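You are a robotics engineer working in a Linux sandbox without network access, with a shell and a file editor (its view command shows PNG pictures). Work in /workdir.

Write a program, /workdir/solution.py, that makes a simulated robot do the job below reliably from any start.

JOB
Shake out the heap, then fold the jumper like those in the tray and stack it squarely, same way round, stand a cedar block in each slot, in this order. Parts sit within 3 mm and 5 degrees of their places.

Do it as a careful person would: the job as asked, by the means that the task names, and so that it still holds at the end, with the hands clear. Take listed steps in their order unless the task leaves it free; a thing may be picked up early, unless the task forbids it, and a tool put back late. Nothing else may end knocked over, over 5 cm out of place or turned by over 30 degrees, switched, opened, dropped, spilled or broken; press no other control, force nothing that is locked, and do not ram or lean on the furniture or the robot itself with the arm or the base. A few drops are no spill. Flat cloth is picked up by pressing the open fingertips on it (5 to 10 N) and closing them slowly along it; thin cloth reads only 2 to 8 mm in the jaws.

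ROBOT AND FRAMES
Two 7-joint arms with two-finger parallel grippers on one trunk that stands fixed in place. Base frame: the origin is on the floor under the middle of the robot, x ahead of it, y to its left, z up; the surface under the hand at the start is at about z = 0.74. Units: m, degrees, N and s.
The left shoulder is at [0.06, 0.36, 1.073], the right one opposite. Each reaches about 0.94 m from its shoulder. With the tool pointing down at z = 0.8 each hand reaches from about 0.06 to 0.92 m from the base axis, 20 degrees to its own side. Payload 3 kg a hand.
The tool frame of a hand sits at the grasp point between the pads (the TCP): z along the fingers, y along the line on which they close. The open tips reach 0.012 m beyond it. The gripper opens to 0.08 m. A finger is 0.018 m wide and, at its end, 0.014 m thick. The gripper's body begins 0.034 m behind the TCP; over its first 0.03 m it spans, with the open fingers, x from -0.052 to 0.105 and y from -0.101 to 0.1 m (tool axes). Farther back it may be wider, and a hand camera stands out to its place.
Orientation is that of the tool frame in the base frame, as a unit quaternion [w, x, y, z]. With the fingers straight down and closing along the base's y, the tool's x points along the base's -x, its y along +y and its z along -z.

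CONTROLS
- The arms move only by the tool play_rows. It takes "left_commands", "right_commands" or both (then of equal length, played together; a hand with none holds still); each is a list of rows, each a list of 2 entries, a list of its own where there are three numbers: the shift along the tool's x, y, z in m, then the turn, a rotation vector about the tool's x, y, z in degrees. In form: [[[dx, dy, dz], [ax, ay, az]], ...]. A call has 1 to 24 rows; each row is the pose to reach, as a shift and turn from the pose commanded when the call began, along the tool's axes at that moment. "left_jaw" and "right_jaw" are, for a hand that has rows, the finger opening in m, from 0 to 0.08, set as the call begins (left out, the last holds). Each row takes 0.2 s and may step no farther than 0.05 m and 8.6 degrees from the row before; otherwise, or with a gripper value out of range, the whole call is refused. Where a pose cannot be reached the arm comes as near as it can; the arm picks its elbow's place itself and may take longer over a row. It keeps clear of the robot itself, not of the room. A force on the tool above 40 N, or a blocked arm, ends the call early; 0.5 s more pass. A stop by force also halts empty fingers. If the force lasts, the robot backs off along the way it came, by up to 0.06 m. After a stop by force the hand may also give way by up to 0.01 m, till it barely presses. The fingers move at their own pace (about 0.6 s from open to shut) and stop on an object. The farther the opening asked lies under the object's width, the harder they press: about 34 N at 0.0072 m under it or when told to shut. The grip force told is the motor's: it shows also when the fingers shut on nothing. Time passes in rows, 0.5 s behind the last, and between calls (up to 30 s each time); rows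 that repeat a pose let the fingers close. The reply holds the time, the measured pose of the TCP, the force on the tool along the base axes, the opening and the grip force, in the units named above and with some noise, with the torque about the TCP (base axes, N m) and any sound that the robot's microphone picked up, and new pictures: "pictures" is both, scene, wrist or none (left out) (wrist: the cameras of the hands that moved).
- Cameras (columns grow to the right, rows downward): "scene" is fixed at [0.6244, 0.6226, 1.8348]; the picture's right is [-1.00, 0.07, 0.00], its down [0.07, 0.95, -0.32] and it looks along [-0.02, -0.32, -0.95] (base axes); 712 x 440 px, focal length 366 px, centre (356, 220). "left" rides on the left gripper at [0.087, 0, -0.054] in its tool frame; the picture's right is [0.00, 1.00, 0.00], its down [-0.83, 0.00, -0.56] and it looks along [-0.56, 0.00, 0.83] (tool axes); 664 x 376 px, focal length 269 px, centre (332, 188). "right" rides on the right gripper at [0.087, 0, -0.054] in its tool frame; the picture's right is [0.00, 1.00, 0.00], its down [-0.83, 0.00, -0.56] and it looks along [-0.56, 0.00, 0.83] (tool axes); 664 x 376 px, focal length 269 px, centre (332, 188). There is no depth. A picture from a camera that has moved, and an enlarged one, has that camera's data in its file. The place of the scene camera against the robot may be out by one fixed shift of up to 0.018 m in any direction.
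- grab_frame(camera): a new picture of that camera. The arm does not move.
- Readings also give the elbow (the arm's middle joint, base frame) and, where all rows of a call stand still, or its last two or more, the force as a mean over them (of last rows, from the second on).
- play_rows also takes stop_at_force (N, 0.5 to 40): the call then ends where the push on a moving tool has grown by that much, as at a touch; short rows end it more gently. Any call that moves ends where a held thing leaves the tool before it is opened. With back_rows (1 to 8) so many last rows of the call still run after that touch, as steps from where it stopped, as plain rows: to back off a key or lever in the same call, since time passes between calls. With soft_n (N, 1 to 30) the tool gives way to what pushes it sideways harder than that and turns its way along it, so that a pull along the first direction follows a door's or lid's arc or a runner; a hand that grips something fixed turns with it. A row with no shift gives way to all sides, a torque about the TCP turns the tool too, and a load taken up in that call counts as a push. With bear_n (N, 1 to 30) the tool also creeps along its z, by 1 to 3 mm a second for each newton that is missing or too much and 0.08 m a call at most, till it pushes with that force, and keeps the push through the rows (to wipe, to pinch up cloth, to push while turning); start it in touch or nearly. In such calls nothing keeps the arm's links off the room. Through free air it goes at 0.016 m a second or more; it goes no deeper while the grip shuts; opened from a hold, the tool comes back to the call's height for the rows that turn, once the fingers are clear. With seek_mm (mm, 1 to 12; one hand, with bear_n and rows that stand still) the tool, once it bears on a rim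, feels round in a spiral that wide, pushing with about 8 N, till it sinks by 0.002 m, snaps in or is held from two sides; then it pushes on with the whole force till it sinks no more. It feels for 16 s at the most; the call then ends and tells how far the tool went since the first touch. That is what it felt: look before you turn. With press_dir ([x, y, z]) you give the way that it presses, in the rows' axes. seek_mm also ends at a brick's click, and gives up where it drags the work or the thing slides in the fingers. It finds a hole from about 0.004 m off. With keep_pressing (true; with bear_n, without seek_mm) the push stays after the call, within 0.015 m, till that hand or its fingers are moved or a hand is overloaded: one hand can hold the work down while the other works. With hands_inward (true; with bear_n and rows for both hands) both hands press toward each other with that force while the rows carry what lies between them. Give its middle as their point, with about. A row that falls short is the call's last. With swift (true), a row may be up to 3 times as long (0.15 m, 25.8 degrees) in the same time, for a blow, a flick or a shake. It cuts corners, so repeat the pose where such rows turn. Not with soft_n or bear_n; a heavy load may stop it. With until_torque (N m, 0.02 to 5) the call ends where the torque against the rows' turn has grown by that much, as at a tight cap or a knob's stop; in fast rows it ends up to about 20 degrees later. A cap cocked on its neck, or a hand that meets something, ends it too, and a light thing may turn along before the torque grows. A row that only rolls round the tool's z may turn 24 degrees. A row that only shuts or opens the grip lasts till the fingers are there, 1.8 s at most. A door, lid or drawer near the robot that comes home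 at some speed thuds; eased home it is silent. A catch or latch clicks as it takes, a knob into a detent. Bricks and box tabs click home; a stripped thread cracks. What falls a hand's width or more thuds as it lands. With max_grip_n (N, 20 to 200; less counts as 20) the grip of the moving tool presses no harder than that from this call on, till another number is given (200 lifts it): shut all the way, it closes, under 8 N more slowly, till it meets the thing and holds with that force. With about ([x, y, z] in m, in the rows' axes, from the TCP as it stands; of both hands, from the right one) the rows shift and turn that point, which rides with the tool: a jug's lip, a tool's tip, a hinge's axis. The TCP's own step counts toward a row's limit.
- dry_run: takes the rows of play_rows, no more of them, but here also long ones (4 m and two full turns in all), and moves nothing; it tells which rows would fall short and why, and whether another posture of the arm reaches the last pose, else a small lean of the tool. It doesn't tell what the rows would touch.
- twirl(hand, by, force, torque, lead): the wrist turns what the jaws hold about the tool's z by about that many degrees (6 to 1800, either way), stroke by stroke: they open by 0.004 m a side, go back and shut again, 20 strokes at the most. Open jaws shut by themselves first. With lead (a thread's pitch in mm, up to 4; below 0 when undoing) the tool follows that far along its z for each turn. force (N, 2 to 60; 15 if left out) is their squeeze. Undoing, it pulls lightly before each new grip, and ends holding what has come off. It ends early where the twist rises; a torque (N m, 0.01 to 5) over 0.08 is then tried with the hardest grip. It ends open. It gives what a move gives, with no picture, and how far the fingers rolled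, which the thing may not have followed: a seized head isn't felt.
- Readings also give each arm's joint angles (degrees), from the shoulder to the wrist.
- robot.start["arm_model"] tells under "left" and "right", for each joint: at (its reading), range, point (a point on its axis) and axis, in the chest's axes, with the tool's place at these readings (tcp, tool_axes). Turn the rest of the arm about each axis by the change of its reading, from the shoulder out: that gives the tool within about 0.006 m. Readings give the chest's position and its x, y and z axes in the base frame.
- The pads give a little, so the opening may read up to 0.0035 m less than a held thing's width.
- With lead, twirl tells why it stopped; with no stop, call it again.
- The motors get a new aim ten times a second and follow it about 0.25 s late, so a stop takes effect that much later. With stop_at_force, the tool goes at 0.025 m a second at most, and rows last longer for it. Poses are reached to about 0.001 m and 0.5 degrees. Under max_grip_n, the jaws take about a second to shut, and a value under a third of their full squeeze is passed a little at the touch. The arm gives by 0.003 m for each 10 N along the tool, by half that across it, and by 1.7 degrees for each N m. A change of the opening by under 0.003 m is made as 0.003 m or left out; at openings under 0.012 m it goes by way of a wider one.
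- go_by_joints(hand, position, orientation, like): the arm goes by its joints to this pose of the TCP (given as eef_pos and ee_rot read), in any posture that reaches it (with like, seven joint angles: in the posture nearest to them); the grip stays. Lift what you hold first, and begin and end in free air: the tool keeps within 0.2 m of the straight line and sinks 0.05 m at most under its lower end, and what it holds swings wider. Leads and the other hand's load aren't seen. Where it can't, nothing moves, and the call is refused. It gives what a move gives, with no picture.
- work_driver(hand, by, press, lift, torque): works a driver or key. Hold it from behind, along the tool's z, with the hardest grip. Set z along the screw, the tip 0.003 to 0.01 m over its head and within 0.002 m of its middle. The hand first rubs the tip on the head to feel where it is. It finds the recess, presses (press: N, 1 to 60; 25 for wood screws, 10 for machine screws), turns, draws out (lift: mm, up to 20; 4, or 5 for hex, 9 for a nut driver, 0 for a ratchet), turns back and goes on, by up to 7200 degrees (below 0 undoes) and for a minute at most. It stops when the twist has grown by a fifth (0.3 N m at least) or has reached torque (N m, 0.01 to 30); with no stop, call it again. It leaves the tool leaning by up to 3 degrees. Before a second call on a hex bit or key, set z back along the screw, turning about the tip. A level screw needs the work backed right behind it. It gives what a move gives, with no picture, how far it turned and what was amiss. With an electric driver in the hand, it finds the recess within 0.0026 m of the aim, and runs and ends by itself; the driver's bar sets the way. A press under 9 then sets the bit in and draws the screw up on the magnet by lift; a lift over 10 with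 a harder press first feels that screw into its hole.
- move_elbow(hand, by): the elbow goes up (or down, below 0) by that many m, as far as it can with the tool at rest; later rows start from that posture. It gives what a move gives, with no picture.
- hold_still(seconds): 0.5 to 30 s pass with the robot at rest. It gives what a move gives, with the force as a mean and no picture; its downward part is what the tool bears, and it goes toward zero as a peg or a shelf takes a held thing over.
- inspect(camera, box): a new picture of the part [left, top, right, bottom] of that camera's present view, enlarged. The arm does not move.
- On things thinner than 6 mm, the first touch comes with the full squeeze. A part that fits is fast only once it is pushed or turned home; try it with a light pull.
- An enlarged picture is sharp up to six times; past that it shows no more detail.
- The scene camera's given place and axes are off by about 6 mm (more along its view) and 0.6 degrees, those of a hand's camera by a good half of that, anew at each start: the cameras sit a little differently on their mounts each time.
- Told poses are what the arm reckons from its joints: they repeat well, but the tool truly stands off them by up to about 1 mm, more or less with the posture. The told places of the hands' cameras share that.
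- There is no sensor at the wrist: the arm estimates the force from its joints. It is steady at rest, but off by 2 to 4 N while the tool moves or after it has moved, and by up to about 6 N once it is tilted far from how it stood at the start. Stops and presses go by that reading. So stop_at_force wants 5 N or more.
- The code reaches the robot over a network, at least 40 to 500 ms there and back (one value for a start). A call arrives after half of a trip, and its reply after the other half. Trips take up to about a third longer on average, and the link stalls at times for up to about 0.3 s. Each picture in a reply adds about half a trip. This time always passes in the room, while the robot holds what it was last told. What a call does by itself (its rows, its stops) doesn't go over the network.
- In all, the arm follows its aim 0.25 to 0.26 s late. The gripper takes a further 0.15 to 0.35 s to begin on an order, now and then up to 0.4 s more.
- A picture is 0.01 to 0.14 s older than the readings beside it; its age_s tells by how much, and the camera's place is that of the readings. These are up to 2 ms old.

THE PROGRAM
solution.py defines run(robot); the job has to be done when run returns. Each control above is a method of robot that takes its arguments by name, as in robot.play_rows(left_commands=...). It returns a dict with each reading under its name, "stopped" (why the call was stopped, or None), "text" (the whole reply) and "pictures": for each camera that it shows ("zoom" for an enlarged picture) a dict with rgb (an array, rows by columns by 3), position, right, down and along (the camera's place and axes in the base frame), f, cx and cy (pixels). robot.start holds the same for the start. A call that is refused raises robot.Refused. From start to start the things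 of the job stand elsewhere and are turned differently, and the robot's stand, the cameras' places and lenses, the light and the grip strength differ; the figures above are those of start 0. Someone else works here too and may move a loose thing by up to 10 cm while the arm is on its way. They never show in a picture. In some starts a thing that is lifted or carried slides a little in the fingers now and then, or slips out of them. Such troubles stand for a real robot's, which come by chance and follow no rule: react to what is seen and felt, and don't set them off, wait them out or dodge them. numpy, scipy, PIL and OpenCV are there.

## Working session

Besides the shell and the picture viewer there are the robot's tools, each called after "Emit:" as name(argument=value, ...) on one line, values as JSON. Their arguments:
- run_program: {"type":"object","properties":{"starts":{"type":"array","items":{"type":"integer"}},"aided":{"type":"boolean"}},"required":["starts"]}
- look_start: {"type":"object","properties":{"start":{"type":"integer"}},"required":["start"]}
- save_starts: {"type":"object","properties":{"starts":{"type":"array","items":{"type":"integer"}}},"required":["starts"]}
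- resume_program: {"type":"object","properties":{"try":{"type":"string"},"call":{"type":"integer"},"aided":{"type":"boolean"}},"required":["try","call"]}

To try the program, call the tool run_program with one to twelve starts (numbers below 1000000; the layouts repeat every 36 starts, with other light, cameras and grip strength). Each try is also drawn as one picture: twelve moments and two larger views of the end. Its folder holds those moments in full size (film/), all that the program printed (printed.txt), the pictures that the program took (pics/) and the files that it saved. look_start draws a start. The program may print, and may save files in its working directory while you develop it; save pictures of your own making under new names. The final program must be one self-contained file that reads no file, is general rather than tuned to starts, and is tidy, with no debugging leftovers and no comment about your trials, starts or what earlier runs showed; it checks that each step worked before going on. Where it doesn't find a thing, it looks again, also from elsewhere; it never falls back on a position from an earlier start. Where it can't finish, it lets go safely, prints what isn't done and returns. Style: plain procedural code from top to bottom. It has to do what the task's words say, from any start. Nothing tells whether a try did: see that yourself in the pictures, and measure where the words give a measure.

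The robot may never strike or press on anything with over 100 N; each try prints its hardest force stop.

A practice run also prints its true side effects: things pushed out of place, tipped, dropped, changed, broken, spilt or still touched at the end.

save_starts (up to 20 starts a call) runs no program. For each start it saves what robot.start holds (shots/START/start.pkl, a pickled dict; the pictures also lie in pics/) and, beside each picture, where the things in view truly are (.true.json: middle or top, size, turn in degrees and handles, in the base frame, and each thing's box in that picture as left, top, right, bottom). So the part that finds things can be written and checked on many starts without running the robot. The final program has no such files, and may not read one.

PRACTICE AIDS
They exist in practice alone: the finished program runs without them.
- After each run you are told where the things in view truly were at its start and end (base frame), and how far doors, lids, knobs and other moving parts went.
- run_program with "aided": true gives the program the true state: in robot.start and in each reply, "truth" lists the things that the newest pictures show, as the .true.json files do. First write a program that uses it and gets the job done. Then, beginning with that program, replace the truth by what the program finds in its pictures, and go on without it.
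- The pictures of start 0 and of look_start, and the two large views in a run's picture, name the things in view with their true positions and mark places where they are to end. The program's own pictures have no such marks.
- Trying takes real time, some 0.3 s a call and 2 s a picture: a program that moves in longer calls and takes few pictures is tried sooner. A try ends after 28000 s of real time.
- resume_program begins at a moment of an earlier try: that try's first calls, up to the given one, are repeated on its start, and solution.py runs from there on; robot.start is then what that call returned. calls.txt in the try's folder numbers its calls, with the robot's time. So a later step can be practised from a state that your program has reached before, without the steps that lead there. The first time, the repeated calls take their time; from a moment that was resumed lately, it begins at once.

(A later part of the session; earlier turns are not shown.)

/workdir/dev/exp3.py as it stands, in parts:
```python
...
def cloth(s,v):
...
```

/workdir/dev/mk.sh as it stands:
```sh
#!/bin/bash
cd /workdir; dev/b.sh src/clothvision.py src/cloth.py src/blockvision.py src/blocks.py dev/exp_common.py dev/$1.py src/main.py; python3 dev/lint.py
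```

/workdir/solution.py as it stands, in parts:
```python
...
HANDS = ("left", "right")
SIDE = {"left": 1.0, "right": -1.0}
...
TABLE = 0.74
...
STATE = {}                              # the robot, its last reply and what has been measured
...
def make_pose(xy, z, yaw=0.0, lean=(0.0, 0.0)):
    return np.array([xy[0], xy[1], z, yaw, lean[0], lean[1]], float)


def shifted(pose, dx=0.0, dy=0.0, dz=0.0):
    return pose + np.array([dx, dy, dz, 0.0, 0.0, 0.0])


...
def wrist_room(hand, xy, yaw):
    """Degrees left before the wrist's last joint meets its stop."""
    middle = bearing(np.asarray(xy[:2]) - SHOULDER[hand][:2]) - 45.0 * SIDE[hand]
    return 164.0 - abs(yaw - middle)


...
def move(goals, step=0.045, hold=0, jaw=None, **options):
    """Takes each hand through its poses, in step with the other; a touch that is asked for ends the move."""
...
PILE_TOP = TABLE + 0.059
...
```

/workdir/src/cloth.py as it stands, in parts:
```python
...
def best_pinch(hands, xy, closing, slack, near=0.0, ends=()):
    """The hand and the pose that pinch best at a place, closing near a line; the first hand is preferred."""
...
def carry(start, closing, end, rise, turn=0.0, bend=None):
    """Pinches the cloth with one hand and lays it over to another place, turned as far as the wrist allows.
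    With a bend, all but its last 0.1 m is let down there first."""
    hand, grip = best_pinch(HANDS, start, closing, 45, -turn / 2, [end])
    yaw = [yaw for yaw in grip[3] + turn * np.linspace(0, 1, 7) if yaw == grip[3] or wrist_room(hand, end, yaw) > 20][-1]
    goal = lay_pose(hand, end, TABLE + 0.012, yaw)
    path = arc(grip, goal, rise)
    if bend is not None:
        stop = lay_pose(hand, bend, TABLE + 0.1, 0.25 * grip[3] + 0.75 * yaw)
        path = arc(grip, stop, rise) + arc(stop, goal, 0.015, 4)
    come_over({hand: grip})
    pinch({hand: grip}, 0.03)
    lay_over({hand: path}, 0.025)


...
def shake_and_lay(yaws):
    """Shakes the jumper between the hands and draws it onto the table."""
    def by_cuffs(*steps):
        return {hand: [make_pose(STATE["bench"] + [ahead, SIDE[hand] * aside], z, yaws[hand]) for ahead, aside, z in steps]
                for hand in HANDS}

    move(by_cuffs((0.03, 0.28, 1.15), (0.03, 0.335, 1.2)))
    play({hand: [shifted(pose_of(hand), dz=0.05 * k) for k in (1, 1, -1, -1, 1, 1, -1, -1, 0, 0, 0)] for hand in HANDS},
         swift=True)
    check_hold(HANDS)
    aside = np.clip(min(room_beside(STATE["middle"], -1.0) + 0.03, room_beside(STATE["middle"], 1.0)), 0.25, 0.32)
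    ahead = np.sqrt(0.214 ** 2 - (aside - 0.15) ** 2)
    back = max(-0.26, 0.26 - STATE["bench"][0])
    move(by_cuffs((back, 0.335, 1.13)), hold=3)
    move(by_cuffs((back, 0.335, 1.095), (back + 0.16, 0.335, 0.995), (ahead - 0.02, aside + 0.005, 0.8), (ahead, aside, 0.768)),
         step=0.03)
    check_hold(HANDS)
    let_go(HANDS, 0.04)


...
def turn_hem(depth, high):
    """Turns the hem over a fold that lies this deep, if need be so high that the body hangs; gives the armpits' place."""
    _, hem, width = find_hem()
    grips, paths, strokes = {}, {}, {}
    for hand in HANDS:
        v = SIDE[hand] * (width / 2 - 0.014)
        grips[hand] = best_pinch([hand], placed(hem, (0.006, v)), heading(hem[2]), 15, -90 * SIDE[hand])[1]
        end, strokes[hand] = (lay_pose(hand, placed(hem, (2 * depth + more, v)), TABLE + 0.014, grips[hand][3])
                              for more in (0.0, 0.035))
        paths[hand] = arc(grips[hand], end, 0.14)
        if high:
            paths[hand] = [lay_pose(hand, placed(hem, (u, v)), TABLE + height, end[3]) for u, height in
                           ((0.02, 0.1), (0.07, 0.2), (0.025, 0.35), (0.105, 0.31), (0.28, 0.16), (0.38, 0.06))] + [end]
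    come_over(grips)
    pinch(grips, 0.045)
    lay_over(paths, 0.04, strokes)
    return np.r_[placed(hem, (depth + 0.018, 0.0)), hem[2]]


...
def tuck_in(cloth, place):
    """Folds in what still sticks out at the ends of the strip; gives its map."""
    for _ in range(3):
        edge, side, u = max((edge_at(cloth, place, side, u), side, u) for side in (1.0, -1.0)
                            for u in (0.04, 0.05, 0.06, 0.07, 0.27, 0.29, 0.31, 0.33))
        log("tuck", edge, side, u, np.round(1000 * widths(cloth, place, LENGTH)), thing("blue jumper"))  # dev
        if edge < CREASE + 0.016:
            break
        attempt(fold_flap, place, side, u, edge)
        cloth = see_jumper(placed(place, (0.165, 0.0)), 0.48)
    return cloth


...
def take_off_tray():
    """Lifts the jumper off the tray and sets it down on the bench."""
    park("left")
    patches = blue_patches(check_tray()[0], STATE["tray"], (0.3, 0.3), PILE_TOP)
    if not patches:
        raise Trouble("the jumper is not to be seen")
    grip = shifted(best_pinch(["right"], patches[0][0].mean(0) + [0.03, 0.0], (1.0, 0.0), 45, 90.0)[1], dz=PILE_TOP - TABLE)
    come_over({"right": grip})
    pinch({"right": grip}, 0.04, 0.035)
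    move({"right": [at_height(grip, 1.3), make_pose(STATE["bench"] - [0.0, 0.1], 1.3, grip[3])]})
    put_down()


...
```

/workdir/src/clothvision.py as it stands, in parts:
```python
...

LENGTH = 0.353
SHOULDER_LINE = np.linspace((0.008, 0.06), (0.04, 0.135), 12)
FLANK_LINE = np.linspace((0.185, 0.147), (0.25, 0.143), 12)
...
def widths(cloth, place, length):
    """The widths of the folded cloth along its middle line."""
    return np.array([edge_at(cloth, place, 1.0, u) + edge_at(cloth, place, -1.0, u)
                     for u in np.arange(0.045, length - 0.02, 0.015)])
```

```bash
cd /workdir && for n in 794 920 931 958 1221; do sed -n ${n}p solution.py; done; python3 - <<'EOF'
p='src/cloth.py'; s=open(p).read()
def rep(a,b):
    global s
    assert s.count(a)==1,(a,s.count(a)); s=s.replace(a,b)
rep('''    yaw = [yaw for yaw in grip[3] + turn * np.linspace(0, 1, 7) if yaw == grip[3] or wrist_room(hand, end, yaw) > 20][-1]
''','''    yaws = grip[3] + turn * np.linspace(0, 1, 7)
    yaw = [yaw for yaw in yaws if yaw == grip[3] or wrist_room(hand, end, yaw) > 20][-1]
''')
rep('''        return {hand: [make_pose(STATE["bench"] + [ahead, SIDE[hand] * aside], z, yaws[hand]) for ahead, aside, z in steps]
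                for hand in HANDS}
''','''        return {hand: [make_pose(STATE["bench"] + [ahead, SIDE[hand] * aside], z, yaws[hand])
                       for ahead, aside, z in steps] for hand in HANDS}
''')
rep('''    move(by_cuffs((back, 0.335, 1.095), (back + 0.16, 0.335, 0.995), (ahead - 0.02, aside + 0.005, 0.8), (ahead, aside, 0.768)),
         step=0.03)
''','''    move(by_cuffs((back, 0.335, 1.095), (back + 0.16, 0.335, 0.995), (ahead - 0.02, aside + 0.005, 0.8),
                  (ahead, aside, 0.768)), step=0.03)
''')
rep('''    """Turns the hem over a fold that lies this deep, if need be so high that the body hangs; gives the armpits' place."""''',
'''    """Turns the hem over a fold that lies this deep, if need be so high that the body hangs.
    Gives the place of the armpits."""''')
rep('''    grip = shifted(best_pinch(["right"], patches[0][0].mean(0) + [0.03, 0.0], (1.0, 0.0), 45, 90.0)[1], dz=PILE_TOP - TABLE)
''','''    grip = best_pinch(["right"], patches[0][0].mean(0) + [0.03, 0.0], (1.0, 0.0), 45, 90.0)[1]
    grip = shifted(grip, dz=PILE_TOP - TABLE)
''')
rep("widths(cloth, place, LENGTH)","widths(cloth, place, 0.353)")
open(p,'w').write(s)
p='src/clothvision.py'; s=open(p).read()
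rep("LENGTH = 0.353\n","")
open(p,'w').write(s)
EOF
dev/mk.sh exp15; (for s in 21 2 20; do timeout 500 python3 dev/dry.py $s > tmp/dry_$s.txt 2>&1 & done; wait); for s in 21 2 20; do grep -E "==|calls|Error|bench" tmp/dry_$s.txt | cut -c1-900; done
```

```text
    yaw = [yaw for yaw in grip[3] + turn * np.linspace(0, 1, 7) if yaw == grip[3] or wrist_room(hand, end, yaw) > 20][-1]
        return {hand: [make_pose(STATE["bench"] + [ahead, SIDE[hand] * aside], z, yaws[hand]) for ahead, aside, z in steps]
    move(by_cuffs((back, 0.335, 1.095), (back + 0.16, 0.335, 0.995), (ahead - 0.02, aside + 0.005, 0.8), (ahead, aside, 0.768)),
    """Turns the hem over a fold that lies this deep, if need be so high that the body hangs; gives the armpits' place."""
    grip = shifted(best_pinch(["right"], patches[0][0].mean(0) + [0.03, 0.0], (1.0, 0.0), 45, 90.0)[1], dz=PILE_TOP - TABLE)
unused ['json', 'rep', 'time']
== 21 0.382 -0.71
   148 calls; lookl:24/0/120/28 drapel:66/0/72/88 lookr:24/0/201/85 fold_flapl:23/0/30/68 put_downr:23/0/285/147
== 2 0.432 -0.46
   147 calls; lookl:24/0/145/31 drapel:48/0/105/29 lookr:24/0/205/87 fold_flapl:23/0/54/77 lay_on_pilel:32/0/93/139 put_downr:23/0/285/123
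== 20 0.382 -0.46
   147 calls; lookl:24/0/145/31 drapel:48/0/104/28 lookr:24/0/201/84 fold_flapl:23/0/54/77 lay_on_pilel:23/0/87/136 put_downr:23/0/285/123
```

```bash
cd /workdir && dev/b.sh src/clothvision.py src/cloth.py src/blockvision.py src/blocks.py src/main.py --final; python3 dev/lint.py; awk 'length>120{print FILENAME": "FNR": "length}' solution.py; timeout 500 python3 dev/dry.py 5 | sort -u | cut -c1-200; cp solution.py tmp/final_020.py; rm -rf tmp/src_020; cp -r src tmp/src_020; tail -32 solution.py
```

```text
unused []
   728 calls; 
== 5 0.432 -0.36
Beginning anew: its collar does not show.
Not done neatly: the jumper is stacked, but its collar does not show.
# ---------------------------------------------------------------- the job

def clear_away():
    """Sets down whatever the hands hold, puts the tray in its place and takes the hands away."""
    if holds_block():
        attempt(set_aside)
    put_down()
    if not attempt(return_tray):
        print("Not done: the tray is not back in its place.")
    for hand in HANDS:
        attempt(park, hand)


def run(robot):
    STATE.update(robot=robot, reply=robot.start, misses=0, yaw=dict.fromkeys(HANDS, 0.0),
                 mount={hand: np.zeros(6) for hand in HANDS})
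    try:
        find_tray()
    except Trouble as trouble:
        print("Nothing is done: %s." % trouble)
        return
    STATE["home"] = STATE["tray"]
    choose_bench()
    left = "folding and stacking the jumper, standing the blocks"
    try:
        for fault in fold_and_stack():
            print("Not done neatly: the jumper is stacked, but %s." % fault)
        left = "standing the blocks"
        stand_blocks()
    except Trouble as trouble:
        print("Not done: %s; %s." % (left, trouble))
    clear_away()
```

Emit:
run_program(starts=[237,244,216,229,218,221,217,233,231,246,236,238], aided=false)

```text
start 237: the program ran to its end; ended at 1020 s after 555 calls; force stops 1, the hardest at 40 N; side effects: none; picture: runs/020_start237/film.png
truly, at the start (base frame, m): blue jumper middle [0.683, 0.062, 0.766], its own corners (two of the hem, then the upper outer ends) [[0.712, -0.027, 0.742], [0.575, 0.131, 0.744], [0.659, 0.11, 0.744], [0.733, 0.083, 0.741]], the middle of its top edge [0.632, 0.025, 0.742], 19% lying open; cedar block middle [0.61, -0.666, 0.773], turned -90.0 degrees; cedar block middle [0.674, -0.666, 0.773], turned -90.0 degrees; cedar block middle [0.61, -0.734, 0.773], turned -90.0 degrees; cedar block middle [0.674, -0.734, 0.773], turned -90.0 degrees; folded jumper middle [0.356, -0.708, 0.786], turned -89.0 degrees; folded jumper middle [0.353, -0.709, 0.761], turned -91.0 degrees; woollens tray middle [0.382, -0.71, 0.755], turned -90.0 degrees; cedar block board middle [0.642, -0.7, 0.746], turned -90.0 degrees
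truly, at the end (base frame, m): blue jumper middle [0.648, -0.14, 0.745], its own corners (two of the hem, then the upper outer ends) [[0.73, 0.118, 0.767], [0.698, -0.421, 0.754], [0.509, -0.296, 0.741], [0.54, 0.02, 0.741]], the middle of its top edge [0.469, -0.135, 0.745], 88% lying open; cedar block middle [0.61, -0.666, 0.773], turned -90.0 degrees; cedar block middle [0.674, -0.666, 0.773], turned -90.0 degrees; cedar block middle [0.61, -0.734, 0.773], turned -90.0 degrees; cedar block middle [0.674, -0.734, 0.773], turned -90.0 degrees; folded jumper middle [0.356, -0.708, 0.786], turned -89.0 degrees; folded jumper middle [0.353, -0.709, 0.761], turned -91.0 degrees; woollens tray middle [0.382, -0.71, 0.755], turned -90.0 degrees; cedar block board middle [0.642, -0.7, 0.746], turned -90.0 degrees
Not shaken out yet: the jumper lies on its back.
Not shaken out yet: an arm cannot follow its way.
Not shaken out yet: an arm cannot follow its way.
Not shaken out yet: an arm cannot follow its way.
Not shaken out yet: an arm cannot follow its way.
Not shaken out yet: an arm cannot follow its way.
Not shaken out yet: an arm cannot follow its way.
Not shaken out yet: an arm cannot follow its way.
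Beginning anew: the jumper does not come to lie flat.
Not shaken out yet: an arm cannot follow its way.
Not shaken out yet: an arm cannot follow its way.
Not shaken out yet: an arm cannot follow its way.
Not shaken out yet: an arm cannot follow its way.
Not shaken out yet: an arm cannot follow its way.
Not shaken out yet: an arm cannot follow its way.
Not shaken out yet: an arm cannot follow its way.
Not shaken out yet: an arm cannot follow its way.
Beginning anew: the jumper does not come to lie flat.
Not shaken out yet: an arm cannot follow its way.
Not shaken out yet: an arm cannot follow its way.
Not shaken out yet: an arm cannot follow its way.
Not shaken out yet: an arm cannot follow its way.
Not shaken out yet: an arm cannot follow its way.
Not shaken out yet: an arm cannot follow its way.
Not shaken out yet: an arm cannot follow its way.
Not shaken out yet: an arm cannot follow its way.
Beginning anew: the jumper does not come to lie flat.
Not shaken out yet: an arm cannot follow its way.
Not shaken out yet: an arm cannot follow its way.
Not shaken out yet: an arm cannot follow its way.
Not shaken out yet: an arm cannot follow its way.
Not shaken out yet: an arm cannot follow its way.
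Not shaken out yet: an arm cannot follow its way.
Not shaken out yet: an arm cannot follow its way.
Not shaken out yet: an arm cannot follow its way.
Not done: folding and stacking the jumper, standing the blocks; the jumper does not come to lie flat.

start 244: the program ran to its end; ended at 676 s after 285 calls; force stops 0; side effects: none; picture: runs/020_start244/film.png
truly, at the start (base frame, m): blue jumper middle [0.689, 0.27, 0.766], its own corners (two of the hem, then the upper outer ends) [[0.701, 0.178, 0.742], [0.597, 0.359, 0.744], [0.675, 0.322, 0.744], [0.742, 0.282, 0.741]], the middle of its top edge [0.632, 0.245, 0.742], 19% lying open; cedar block middle [0.608, -0.481, 0.773], turned -97.0 degrees; cedar block middle [0.676, -0.464, 0.773], turned -93.0 degrees; cedar block middle [0.608, -0.529, 0.773], turned -93.0 degrees; cedar block middle [0.672, -0.532, 0.773], turned -93.0 degrees; folded jumper middle [0.356, -0.508, 0.786], turned -89.0 degrees; folded jumper middle [0.353, -0.509, 0.761], turned -91.0 degrees; woollens tray middle [0.382, -0.51, 0.755], turned -90.0 degrees
truly, at the end (base frame, m): blue jumper middle [0.331, -0.512, 0.813], its own corners (two of the hem, then the upper outer ends) [[0.365, -0.551, 0.804], [0.381, -0.469, 0.804], [0.395, -0.553, 0.807], [0.391, -0.471, 0.804]], the middle of its top edge [0.436, -0.518, 0.801], 22% lying open; cedar block middle [0.518, -0.428, 0.773], turned -90.0 degrees; cedar block middle [0.52, -0.589, 0.773], turned -89.0 degrees; cedar block middle [0.519, -0.482, 0.773], turned -89.0 degrees; cedar block middle [0.519, -0.535, 0.773], turned 91.0 degrees; folded jumper middle [0.357, -0.508, 0.786], turned -89.0 degrees; folded jumper middle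 [0.354, -0.509, 0.761], turned -90.0 degrees; woollens tray middle [0.383, -0.51, 0.755], turned -90.0 degrees; cedar block board middle [0.642, -0.496, 0.746], turned -93.0 degrees
Not shaken out yet: the hem does not lie straight.

start 216: the program ran to its end; ended at 440 s after 192 calls; force stops 0; side effects: none; picture: runs/020_start216/film.png
truly, at the start (base frame, m): blue jumper middle [0.727, 0.697, 0.767], its own corners (two of the hem, then the upper outer ends) [[0.707, 0.606, 0.742], [0.671, 0.812, 0.744], [0.732, 0.75, 0.744], [0.781, 0.69, 0.741]], the middle of its top edge [0.665, 0.693, 0.742], 19% lying open; cedar block middle [0.681, -0.026, 0.773], turned -12.0 degrees; cedar block middle [0.724, -0.016, 0.773], turned -90.0 degrees; cedar block middle [0.66, -0.084, 0.773], turned -90.0 degrees; cedar block middle [0.73, -0.072, 0.773], turned -151.0 degrees; folded jumper middle [0.406, -0.058, 0.786], turned -89.0 degrees; woollens tray middle [0.432, -0.06, 0.755], turned -90.0 degrees; folded jumper middle [0.403, -0.059, 0.761], turned -91.0 degrees; cedar block board middle [0.692, -0.05, 0.746], turned -90.0 degrees
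truly, at the end (base frame, m): blue jumper middle [0.383, -0.052, 0.813], its own corners (two of the hem, then the upper outer ends) [[0.469, -0.078, 0.807], [0.418, -0.01, 0.804], [0.44, -0.081, 0.809], [0.426, -0.02, 0.811]], the middle of its top edge [0.473, -0.06, 0.807], 25% lying open; cedar block middle [0.567, 0.024, 0.773], turned 91.0 degrees; cedar block middle [0.568, -0.03, 0.773], turned -88.0 degrees; cedar block middle [0.57, -0.137, 0.773], turned -89.0 degrees; cedar block middle [0.568, -0.083, 0.773], turned -89.0 degrees; folded jumper middle [0.406, -0.057, 0.786], turned -89.0 degrees; folded jumper middle [0.403, -0.058, 0.761], turned -90.0 degrees; woollens tray middle [0.432, -0.058, 0.755], turned -89.0 degrees

start 229: the program ran to its end; ended at 415 s after 193 calls; force stops 0; side effects: none; picture: runs/020_start229/film.png
truly, at the start (base frame, m): blue jumper middle [0.782, 0.411, 0.766], its own corners (two of the hem, then the upper outer ends) [[0.764, 0.32, 0.742], [0.723, 0.525, 0.744], [0.786, 0.465, 0.744], [0.836, 0.405, 0.741]], the middle of its top edge [0.72, 0.405, 0.742], 19% lying open; cedar block middle [0.76, -0.316, 0.773], turned -90.0 degrees; cedar block middle [0.824, -0.316, 0.773], turned -90.0 degrees; cedar block middle [0.76, -0.384, 0.773], turned -90.0 degrees; cedar block middle [0.824, -0.384, 0.773], turned -90.0 degrees; folded jumper middle [0.506, -0.358, 0.786], turned -89.0 degrees; folded jumper middle [0.503, -0.359, 0.761], turned -91.0 degrees; woollens tray middle [0.532, -0.36, 0.755], turned -90.0 degrees; cedar block board middle [0.792, -0.35, 0.746], turned -90.0 degrees
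truly, at the end (base frame, m): blue jumper middle [0.479, -0.356, 0.814], its own corners (two of the hem, then the upper outer ends) [[0.548, -0.398, 0.807], [0.525, -0.304, 0.81], [0.54, -0.403, 0.811], [0.502, -0.29, 0.813]], the middle of its top edge [0.569, -0.336, 0.805], 24% lying open; cedar block middle [0.668, -0.386, 0.773], turned -90.0 degrees; cedar block middle [0.669, -0.441, 0.773], turned -90.0 degrees; cedar block middle [0.668, -0.333, 0.773], turned -89.0 degrees; cedar block middle [0.667, -0.279, 0.773], turned -90.0 degrees; folded jumper middle [0.506, -0.358, 0.786], turned -89.0 degrees; folded jumper middle [0.503, -0.359, 0.761], turned -91.0 degrees; woollens tray middle [0.532, -0.36, 0.755], turned -90.0 degrees
A block is not stood yet: stopped in row 3 (right hand): the held thing left the tool.

start 218: the program ran to its end; ended at 1033 s after 438 calls; force stops 0; side effects: none; picture: runs/020_start218/film.png
truly, at the start (base frame, m): blue jumper middle [0.747, 0.298, 0.766], its own corners (two of the hem, then the upper outer ends) [[0.776, 0.209, 0.742], [0.639, 0.367, 0.744], [0.723, 0.346, 0.744], [0.796, 0.319, 0.741]], the middle of its top edge [0.696, 0.261, 0.742], 19% lying open; cedar block middle [0.678, -0.438, 0.773], turned 142.0 degrees; cedar block middle [0.723, -0.419, 0.773], turned -92.0 degrees; cedar block middle [0.657, -0.485, 0.773], turned -92.0 degrees; cedar block middle [0.721, -0.487, 0.773], turned -92.0 degrees; folded jumper middle [0.406, -0.458, 0.786], turned -89.0 degrees; folded jumper middle [0.403, -0.459, 0.761], turned -91.0 degrees; woollens tray middle [0.432, -0.46, 0.755], turned -90.0 degrees
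truly, at the end (base frame, m): blue jumper middle [0.382, -0.461, 0.813], its own corners (two of the hem, then the upper outer ends) [[0.419, -0.495, 0.809], [0.427, -0.416, 0.808], [0.447, -0.489, 0.803], [0.45, -0.436, 0.808]], the middle of its top edge [0.489, -0.466, 0.801], 23% lying open; cedar block middle [0.569, -0.486, 0.773], turned -89.0 degrees; cedar block middle [0.569, -0.54, 0.773], turned -90.0 degrees; cedar block middle [0.568, -0.432, 0.773], turned 90.0 degrees; cedar block middle [0.568, -0.379, 0.773], turned 90.0 degrees; folded jumper middle [0.406, -0.458, 0.786], turned -89.0 degrees; folded jumper middle [0.403, -0.459, 0.761], turned -91.0 degrees; woollens tray middle [0.432, -0.46, 0.755], turned -90.0 degrees
Beginning anew: its collar is off the middle.
Not shaken out yet: the left hand holds no cuff.

start 221: the program ran to its end; ended at 424 s after 191 calls; force stops 1, the hardest at 40 N; side effects: none; picture: runs/020_start221/film.png
truly, at the start (base frame, m): blue jumper middle [0.746, 0.373, 0.766], its own corners (two of the hem, then the upper outer ends) [[0.785, 0.288, 0.742], [0.632, 0.43, 0.744], [0.718, 0.418, 0.744], [0.793, 0.4, 0.741]], the middle of its top edge [0.699, 0.332, 0.742], 19% lying open; cedar block middle [0.66, -0.316, 0.773], turned -90.0 degrees; cedar block middle [0.724, -0.316, 0.773], turned -90.0 degrees; cedar block middle [0.678, -0.363, 0.773], turned -169.0 degrees; cedar block middle [0.724, -0.384, 0.773], turned -90.0 degrees; folded jumper middle [0.406, -0.358, 0.786], turned -89.0 degrees; folded jumper middle [0.403, -0.359, 0.761], turned -91.0 degrees; woollens tray middle [0.432, -0.36, 0.755], turned -90.0 degrees; cedar block board middle [0.692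, -0.35, 0.746], turned -90.0 degrees
truly, at the end (base frame, m): blue jumper middle [0.378, -0.354, 0.813], its own corners (two of the hem, then the upper outer ends) [[0.442, -0.386, 0.806], [0.43, -0.314, 0.808], [0.434, -0.382, 0.81], [0.422, -0.323, 0.807]], the middle of its top edge [0.47, -0.351, 0.816], 23% lying open; cedar block middle [0.569, -0.279, 0.773], turned -90.0 degrees; cedar block middle [0.568, -0.386, 0.773], turned -90.0 degrees; cedar block middle [0.568, -0.332, 0.773], turned -88.0 degrees; cedar block middle [0.569, -0.44, 0.773], turned -90.0 degrees; folded jumper middle [0.406, -0.358, 0.786], turned -89.0 degrees; folded jumper middle [0.403, -0.359, 0.761], turned -91.0 degrees; woollens tray middle [0.432, -0.36, 0.755], turned -90.0 degrees

start 217: the program ran to its end; ended at 425 s after 202 calls; force stops 0; side effects: none; picture: runs/020_start217/film.png
truly, at the start (base frame, m): blue jumper middle [0.815, 0.338, 0.766], its own corners (two of the hem, then the upper outer ends) [[0.815, 0.245, 0.742], [0.734, 0.438, 0.744], [0.808, 0.391, 0.744], [0.869, 0.343, 0.741]], the middle of its top edge [0.755, 0.32, 0.742], 19% lying open; cedar block middle [0.71, -0.366, 0.773], turned -90.0 degrees; cedar block middle [0.727, -0.422, 0.773], turned 46.0 degrees; cedar block middle [0.682, -0.293, 0.751], turned 179.0 degrees; cedar block middle [0.774, -0.434, 0.773], turned -90.0 degrees; folded jumper middle [0.456, -0.408, 0.786], turned -89.0 degrees; folded jumper middle [0.453, -0.409, 0.761], turned -91.0 degrees; woollens tray middle [0.482, -0.41, 0.755], turned -90.0 degrees; cedar block board middle [0.742, -0.4, 0.746], turned -90.0 degrees
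truly, at the end (base frame, m): blue jumper middle [0.435, -0.4, 0.813], its own corners (two of the hem, then the upper outer ends) [[0.493, -0.403, 0.804], [0.469, -0.357, 0.807], [0.466, -0.466, 0.808], [0.473, -0.363, 0.805]], the middle of its top edge [0.522, -0.399, 0.813], 24% lying open; cedar block middle [0.618, -0.436, 0.773], turned -90.0 degrees; cedar block middle [0.619, -0.49, 0.773], turned 91.0 degrees; cedar block middle [0.617, -0.329, 0.773], turned 90.0 degrees; cedar block middle [0.618, -0.383, 0.773], turned -89.0 degrees; folded jumper middle [0.456, -0.408, 0.786], turned -89.0 degrees; folded jumper middle [0.453, -0.409, 0.761], turned -91.0 degrees; woollens tray middle [0.482, -0.41, 0.755], turned -90.0 degrees

start 233: the program ran to its end; ended at 514 s after 224 calls; force stops 0; side effects: none; picture: runs/020_start233/film.png
truly, at the start (base frame, m): blue jumper middle [0.83, 0.409, 0.766], its own corners (two of the hem, then the upper outer ends) [[0.86, 0.321, 0.742], [0.721, 0.478, 0.744], [0.806, 0.457, 0.744], [0.879, 0.431, 0.741]], the middle of its top edge [0.779, 0.373, 0.742], 19% lying open; cedar block middle [0.729, -0.289, 0.773], turned 88.0 degrees; cedar block middle [0.774, -0.266, 0.773], turned -90.0 degrees; cedar block middle [0.819, -0.219, 0.765], turned 143.0 degrees; cedar block middle [0.75, -0.343, 0.773], turned -46.0 degrees; folded jumper middle [0.456, -0.308, 0.786], turned -89.0 degrees; cedar block board middle [0.742, -0.3, 0.746], turned -90.0 degrees; woollens tray middle [0.482, -0.31, 0.755], turned -90.0 degrees; folded jumper middle [0.453, -0.309, 0.761], turned -91.0 degrees
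truly, at the end (base frame, m): blue jumper middle [0.424, -0.309, 0.814], its own corners (two of the hem, then the upper outer ends) [[0.414, -0.327, 0.809], [0.438, -0.253, 0.808], [0.496, -0.328, 0.806], [0.439, -0.238, 0.817]], the middle of its top edge [0.531, -0.291, 0.801], 23% lying open; cedar block middle [0.617, -0.23, 0.773], turned 90.0 degrees; cedar block middle [0.617, -0.39, 0.773], turned -90.0 degrees; cedar block middle [0.617, -0.337, 0.773], turned -90.0 degrees; cedar block middle [0.618, -0.284, 0.773], turned 91.0 degrees; folded jumper middle [0.456, -0.308, 0.786], turned -89.0 degrees; folded jumper middle [0.453, -0.309, 0.761], turned -91.0 degrees; woollens tray middle [0.482, -0.31, 0.755], turned -90.0 degrees

start 231: the program ran to its end; ended at 527 s after 251 calls; force stops 0; side effects: none; picture: runs/020_start231/film.png
truly, at the start (base frame, m): blue jumper middle [0.781, 0.499, 0.766], its own corners (two of the hem, then the upper outer ends) [[0.804, 0.409, 0.742], [0.678, 0.576, 0.744], [0.761, 0.549, 0.744], [0.832, 0.517, 0.741]], the middle of its top edge [0.728, 0.467, 0.742], 18% lying open; cedar block middle [0.66, -0.216, 0.773], turned -90.0 degrees; cedar block middle [0.724, -0.216, 0.773], turned -90.0 degrees; cedar block middle [0.663, -0.275, 0.773], turned -117.0 degrees; cedar block middle [0.725, -0.268, 0.773], turned 22.0 degrees; cedar block board middle [0.692, -0.25, 0.746], turned -90.0 degrees; folded jumper middle [0.406, -0.258, 0.786], turned -89.0 degrees; woollens tray middle [0.432, -0.26, 0.755], turned -90.0 degrees; folded jumper middle [0.403, -0.259, 0.761], turned -91.0 degrees
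truly, at the end (base frame, m): blue jumper middle [0.383, -0.259, 0.813], its own corners (two of the hem, then the upper outer ends) [[0.432, -0.289, 0.812], [0.419, -0.222, 0.814], [0.427, -0.308, 0.816], [0.403, -0.199, 0.807]], the middle of its top edge [0.471, -0.242, 0.805], 24% lying open; cedar block middle [0.568, -0.178, 0.773], turned -90.0 degrees; cedar block middle [0.568, -0.287, 0.773], turned -89.0 degrees; cedar block middle [0.568, -0.232, 0.773], turned -88.0 degrees; cedar block middle [0.568, -0.34, 0.773], turned 91.0 degrees; folded jumper middle [0.406, -0.258, 0.786], turned -89.0 degrees; folded jumper middle [0.403, -0.259, 0.761], turned -91.0 degrees; woollens tray middle [0.432, -0.26, 0.755], turned -90.0 degrees
Not shaken out yet: the hem does not lie straight.

start 246: the program ran to its end; ended at 742 s after 337 calls; force stops 1, the hardest at 40 N; side effects: none; picture: runs/020_start246/film.png
truly, at the start (base frame, m): blue jumper middle [0.781, 0.185, 0.766], its own corners (two of the hem, then the upper outer ends) [[0.769, 0.093, 0.742], [0.715, 0.295, 0.744], [0.781, 0.239, 0.744], [0.835, 0.183, 0.741]], the middle of its top edge [0.719, 0.175, 0.742], 19% lying open; cedar block middle [0.66, -0.516, 0.773], turned -90.0 degrees; cedar block middle [0.724, -0.516, 0.773], turned -90.0 degrees; cedar block middle [0.646, -0.566, 0.773], turned 64.0 degrees; cedar block middle [0.724, -0.584, 0.773], turned -90.0 degrees; folded jumper middle [0.406, -0.558, 0.786], turned -89.0 degrees; folded jumper middle [0.403, -0.559, 0.761], turned -91.0 degrees; woollens tray middle [0.432, -0.56, 0.755], turned -90.0 degrees
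truly, at the end (base frame, m): blue jumper middle [0.383, -0.565, 0.813], its own corners (two of the hem, then the upper outer ends) [[0.43, -0.602, 0.807], [0.45, -0.553, 0.807], [0.446, -0.597, 0.806], [0.399, -0.496, 0.811]], the middle of its top edge [0.479, -0.557, 0.806], 24% lying open; cedar block middle [0.569, -0.533, 0.773], turned -89.0 degrees; cedar block middle [0.57, -0.586, 0.773], turned 90.0 degrees; cedar block middle [0.569, -0.479, 0.773], turned 90.0 degrees; cedar block middle [0.57, -0.64, 0.773], turned 90.0 degrees; folded jumper middle [0.408, -0.559, 0.786], turned -89.0 degrees; folded jumper middle [0.405, -0.561, 0.761], turned -90.0 degrees; woollens tray middle [0.434, -0.561, 0.755], turned -90.0 degrees
Not shaken out yet: no cloth is between the pads.

start 236: the program ran to its end; ended at 1582 s after 668 calls; force stops 0; side effects: none; picture: runs/020_start236/film.png
truly, at the start (base frame, m): blue jumper middle [0.728, 0.233, 0.766], its own corners (two of the hem, then the upper outer ends) [[0.764, 0.147, 0.742], [0.615, 0.294, 0.744], [0.701, 0.279, 0.744], [0.776, 0.258, 0.741]], the middle of its top edge [0.68, 0.193, 0.742], 19% lying open; cedar block middle [0.61, -0.416, 0.773], turned -90.0 degrees; cedar block middle [0.674, -0.416, 0.773], turned -90.0 degrees; cedar block middle [0.61, -0.484, 0.773], turned -90.0 degrees; cedar block middle [0.652, -0.49, 0.773], turned 107.0 degrees; folded jumper middle [0.356, -0.458, 0.786], turned -89.0 degrees; woollens tray middle [0.382, -0.46, 0.755], turned -90.0 degrees; folded jumper middle [0.353, -0.459, 0.761], turned -91.0 degrees; cedar block board middle [0.642, -0.45, 0.746], turned -90.0 degrees
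truly, at the end (base frame, m): blue jumper middle [0.338, -0.458, 0.813], its own corners (two of the hem, then the upper outer ends) [[0.401, -0.495, 0.809], [0.39, -0.448, 0.809], [0.403, -0.497, 0.813], [0.362, -0.388, 0.809]], the middle of its top edge [0.433, -0.452, 0.806], 24% lying open; cedar block middle [0.517, -0.433, 0.773], turned 90.0 degrees; cedar block middle [0.518, -0.541, 0.773], turned -90.0 degrees; cedar block middle [0.518, -0.38, 0.773], turned 90.0 degrees; cedar block middle [0.517, -0.487, 0.773], turned -90.0 degrees; folded jumper middle [0.356, -0.458, 0.786], turned -89.0 degrees; folded jumper middle [0.353, -0.459, 0.761], turned -91.0 degrees; woollens tray middle [0.382, -0.46, 0.755], turned -90.0 degrees; cedar block board middle [0.642, -0.45, 0.746], turned -90.0 degrees
Beginning anew: its collar does not show, its collar is off the middle.
Not shaken out yet: the left hand holds no cuff.
Beginning anew: the cloth has slipped from the fingers.
Not shaken out yet: the jumper is not to be seen.
Not shaken out yet: the jumper does not lie doubled at its armpits.
Not shaken out yet: the hem does not lie straight.

start 238: the program ran to its end; ended at 393 s after 180 calls; force stops 0; side effects: none; picture: runs/020_start238/film.png
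truly, at the start (base frame, m): blue jumper middle [0.829, 0.337, 0.767], its own corners (two of the hem, then the upper outer ends) [[0.818, 0.245, 0.742], [0.761, 0.446, 0.744], [0.828, 0.391, 0.744], [0.883, 0.335, 0.741]], the middle of its top edge [0.767, 0.327, 0.742], 19% lying open; cedar block middle [0.71, -0.316, 0.773], turned -90.0 degrees; cedar block middle [0.774, -0.316, 0.773], turned -90.0 degrees; cedar block middle [0.73, -0.38, 0.773], turned -96.0 degrees; cedar block middle [0.785, -0.388, 0.773], turned 147.0 degrees
truly, at the end (base frame, m): blue jumper middle [0.433, -0.352, 0.814], its own corners (two of the hem, then the upper outer ends) [[0.493, -0.379, 0.804], [0.468, -0.304, 0.81], [0.503, -0.405, 0.804], [0.47, -0.3, 0.815]], the middle of its top edge [0.532, -0.349, 0.805], 23% lying open; cedar block middle [0.621, -0.335, 0.773], turned -89.0 degrees; cedar block middle [0.621, -0.388, 0.773], turned -90.0 degrees; cedar block middle [0.621, -0.443, 0.773], turned -90.0 degrees; cedar block middle [0.621, -0.281, 0.773], turned -88.0 degrees; folded jumper middle [0.459, -0.36, 0.786], turned -89.0 degrees; folded jumper middle [0.456, -0.361, 0.761], turned -91.0 degrees; woollens tray middle [0.485, -0.362, 0.755], turned -90.0 degrees
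```

```bash
cd /workdir; ls runs/020_start238 runs/020_start238/film; ls runs/020_start238/pics | tail -32; sed -n '60,140p' runs/020_start237/calls.txt | cut -c1-260
```

```text
runs/020_start238:
calls.txt
film
film.png
pics
printed.txt
solution.py

runs/020_start238/film:
00_0s.png
01_18s.png
02_48s.png
03_71s.png
04_96s.png
05_116s.png
06_147s.png
07_178s.png
08_227s.png
09_268s.png
10_333s.png
11_393s.png
149_right.json
149_right.png
151_right.json
151_right.png
152_right.json
152_right.png
153_right.json
153_right.png
156_right.json
156_right.png
162_right.json
162_right.png
166_right.json
166_right.png
170_right.json
170_right.png
176_right.json
176_right.png
181_right.json
181_right.png
184_right.json
184_right.png
191_right.json
191_right.png
195_right.json
195_right.png
198_right.json
198_right.png
205_right.json
205_right.png
211_right.json
211_right.png
60 139.4 s play_rows
61 140.2 s play_rows
62 141.7 s play_rows
63 143.1 s play_rows
64 146.1 s go_by_joints
65 150.1 s play_rows
66 153.3 s go_by_joints
67 154.7 s play_rows
68 156.2 s play_rows
69 158.0 s play_rows
70 162.3 s play_rows
71 163.5 s play_rows
72 164.8 s play_rows
73 168.2 s play_rows
74 171.8 s go_by_joints
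75 174.6 s go_by_joints
76 176.1 s play_rows
77 177.5 s play_rows
78 183.6 s play_rows
79 186.7 s play_rows
80 187.9 s play_rows
81 189.2 s play_rows
82 190.6 s play_rows
83 192.8 s go_by_joints
84 196.2 s play_rows
85 198.6 s play_rows
86 200.2 s play_rows
87 201.4 s play_rows
88 204.9 s go_by_joints
89 206.2 s play_rows
90 207.5 s play_rows
91 208.5 s go_by_joints
92 211.9 s play_rows
93 213.3 s play_rows
94 217.8 s play_rows
95 220.7 s play_rows
96 221.5 s play_rows
97 222.7 s play_rows
98 223.6 s play_rows
99 224.8 s play_rows
100 226.1 s play_rows
101 230.1 s go_by_joints
102 231.0 s play_rows
103 232.3 s play_rows
104 233.3 s go_by_joints
105 236.7 s play_rows
106 238.1 s play_rows
107 242.5 s play_rows
108 245.2 s play_rows
109 246.0 s play_rows
110 246.9 s play_rows
111 248.1 s play_rows
112 249.4 s play_rows
113 250.8 s play_rows
114 254.9 s go_by_joints
115 255.8 s play_rows
116 257.0 s play_rows
117 258.1 s go_by_joints
118 261.5 s play_rows
119 262.9 s play_rows
120 267.4 s play_rows
121 270.4 s play_rows
122 271.2 s play_rows
123 272.1 s play_rows
124 273.0 s play_rows
125 274.2 s play_rows
126 275.5 s play_rows
127 279.5 s go_by_joints
128 280.4 s play_rows
129 281.6 s play_rows
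130 282.7 s go_by_joints
131 286.1 s play_rows
132 287.4 s play_rows
133 291.8 s play_rows
134 294.8 s play_rows
135 295.6 s play_rows
136 296.8 s play_rows
137 298.1 s play_rows
138 299.3 s play_rows
139 300.6 s play_rows
140 304.6 s go_by_joints
```

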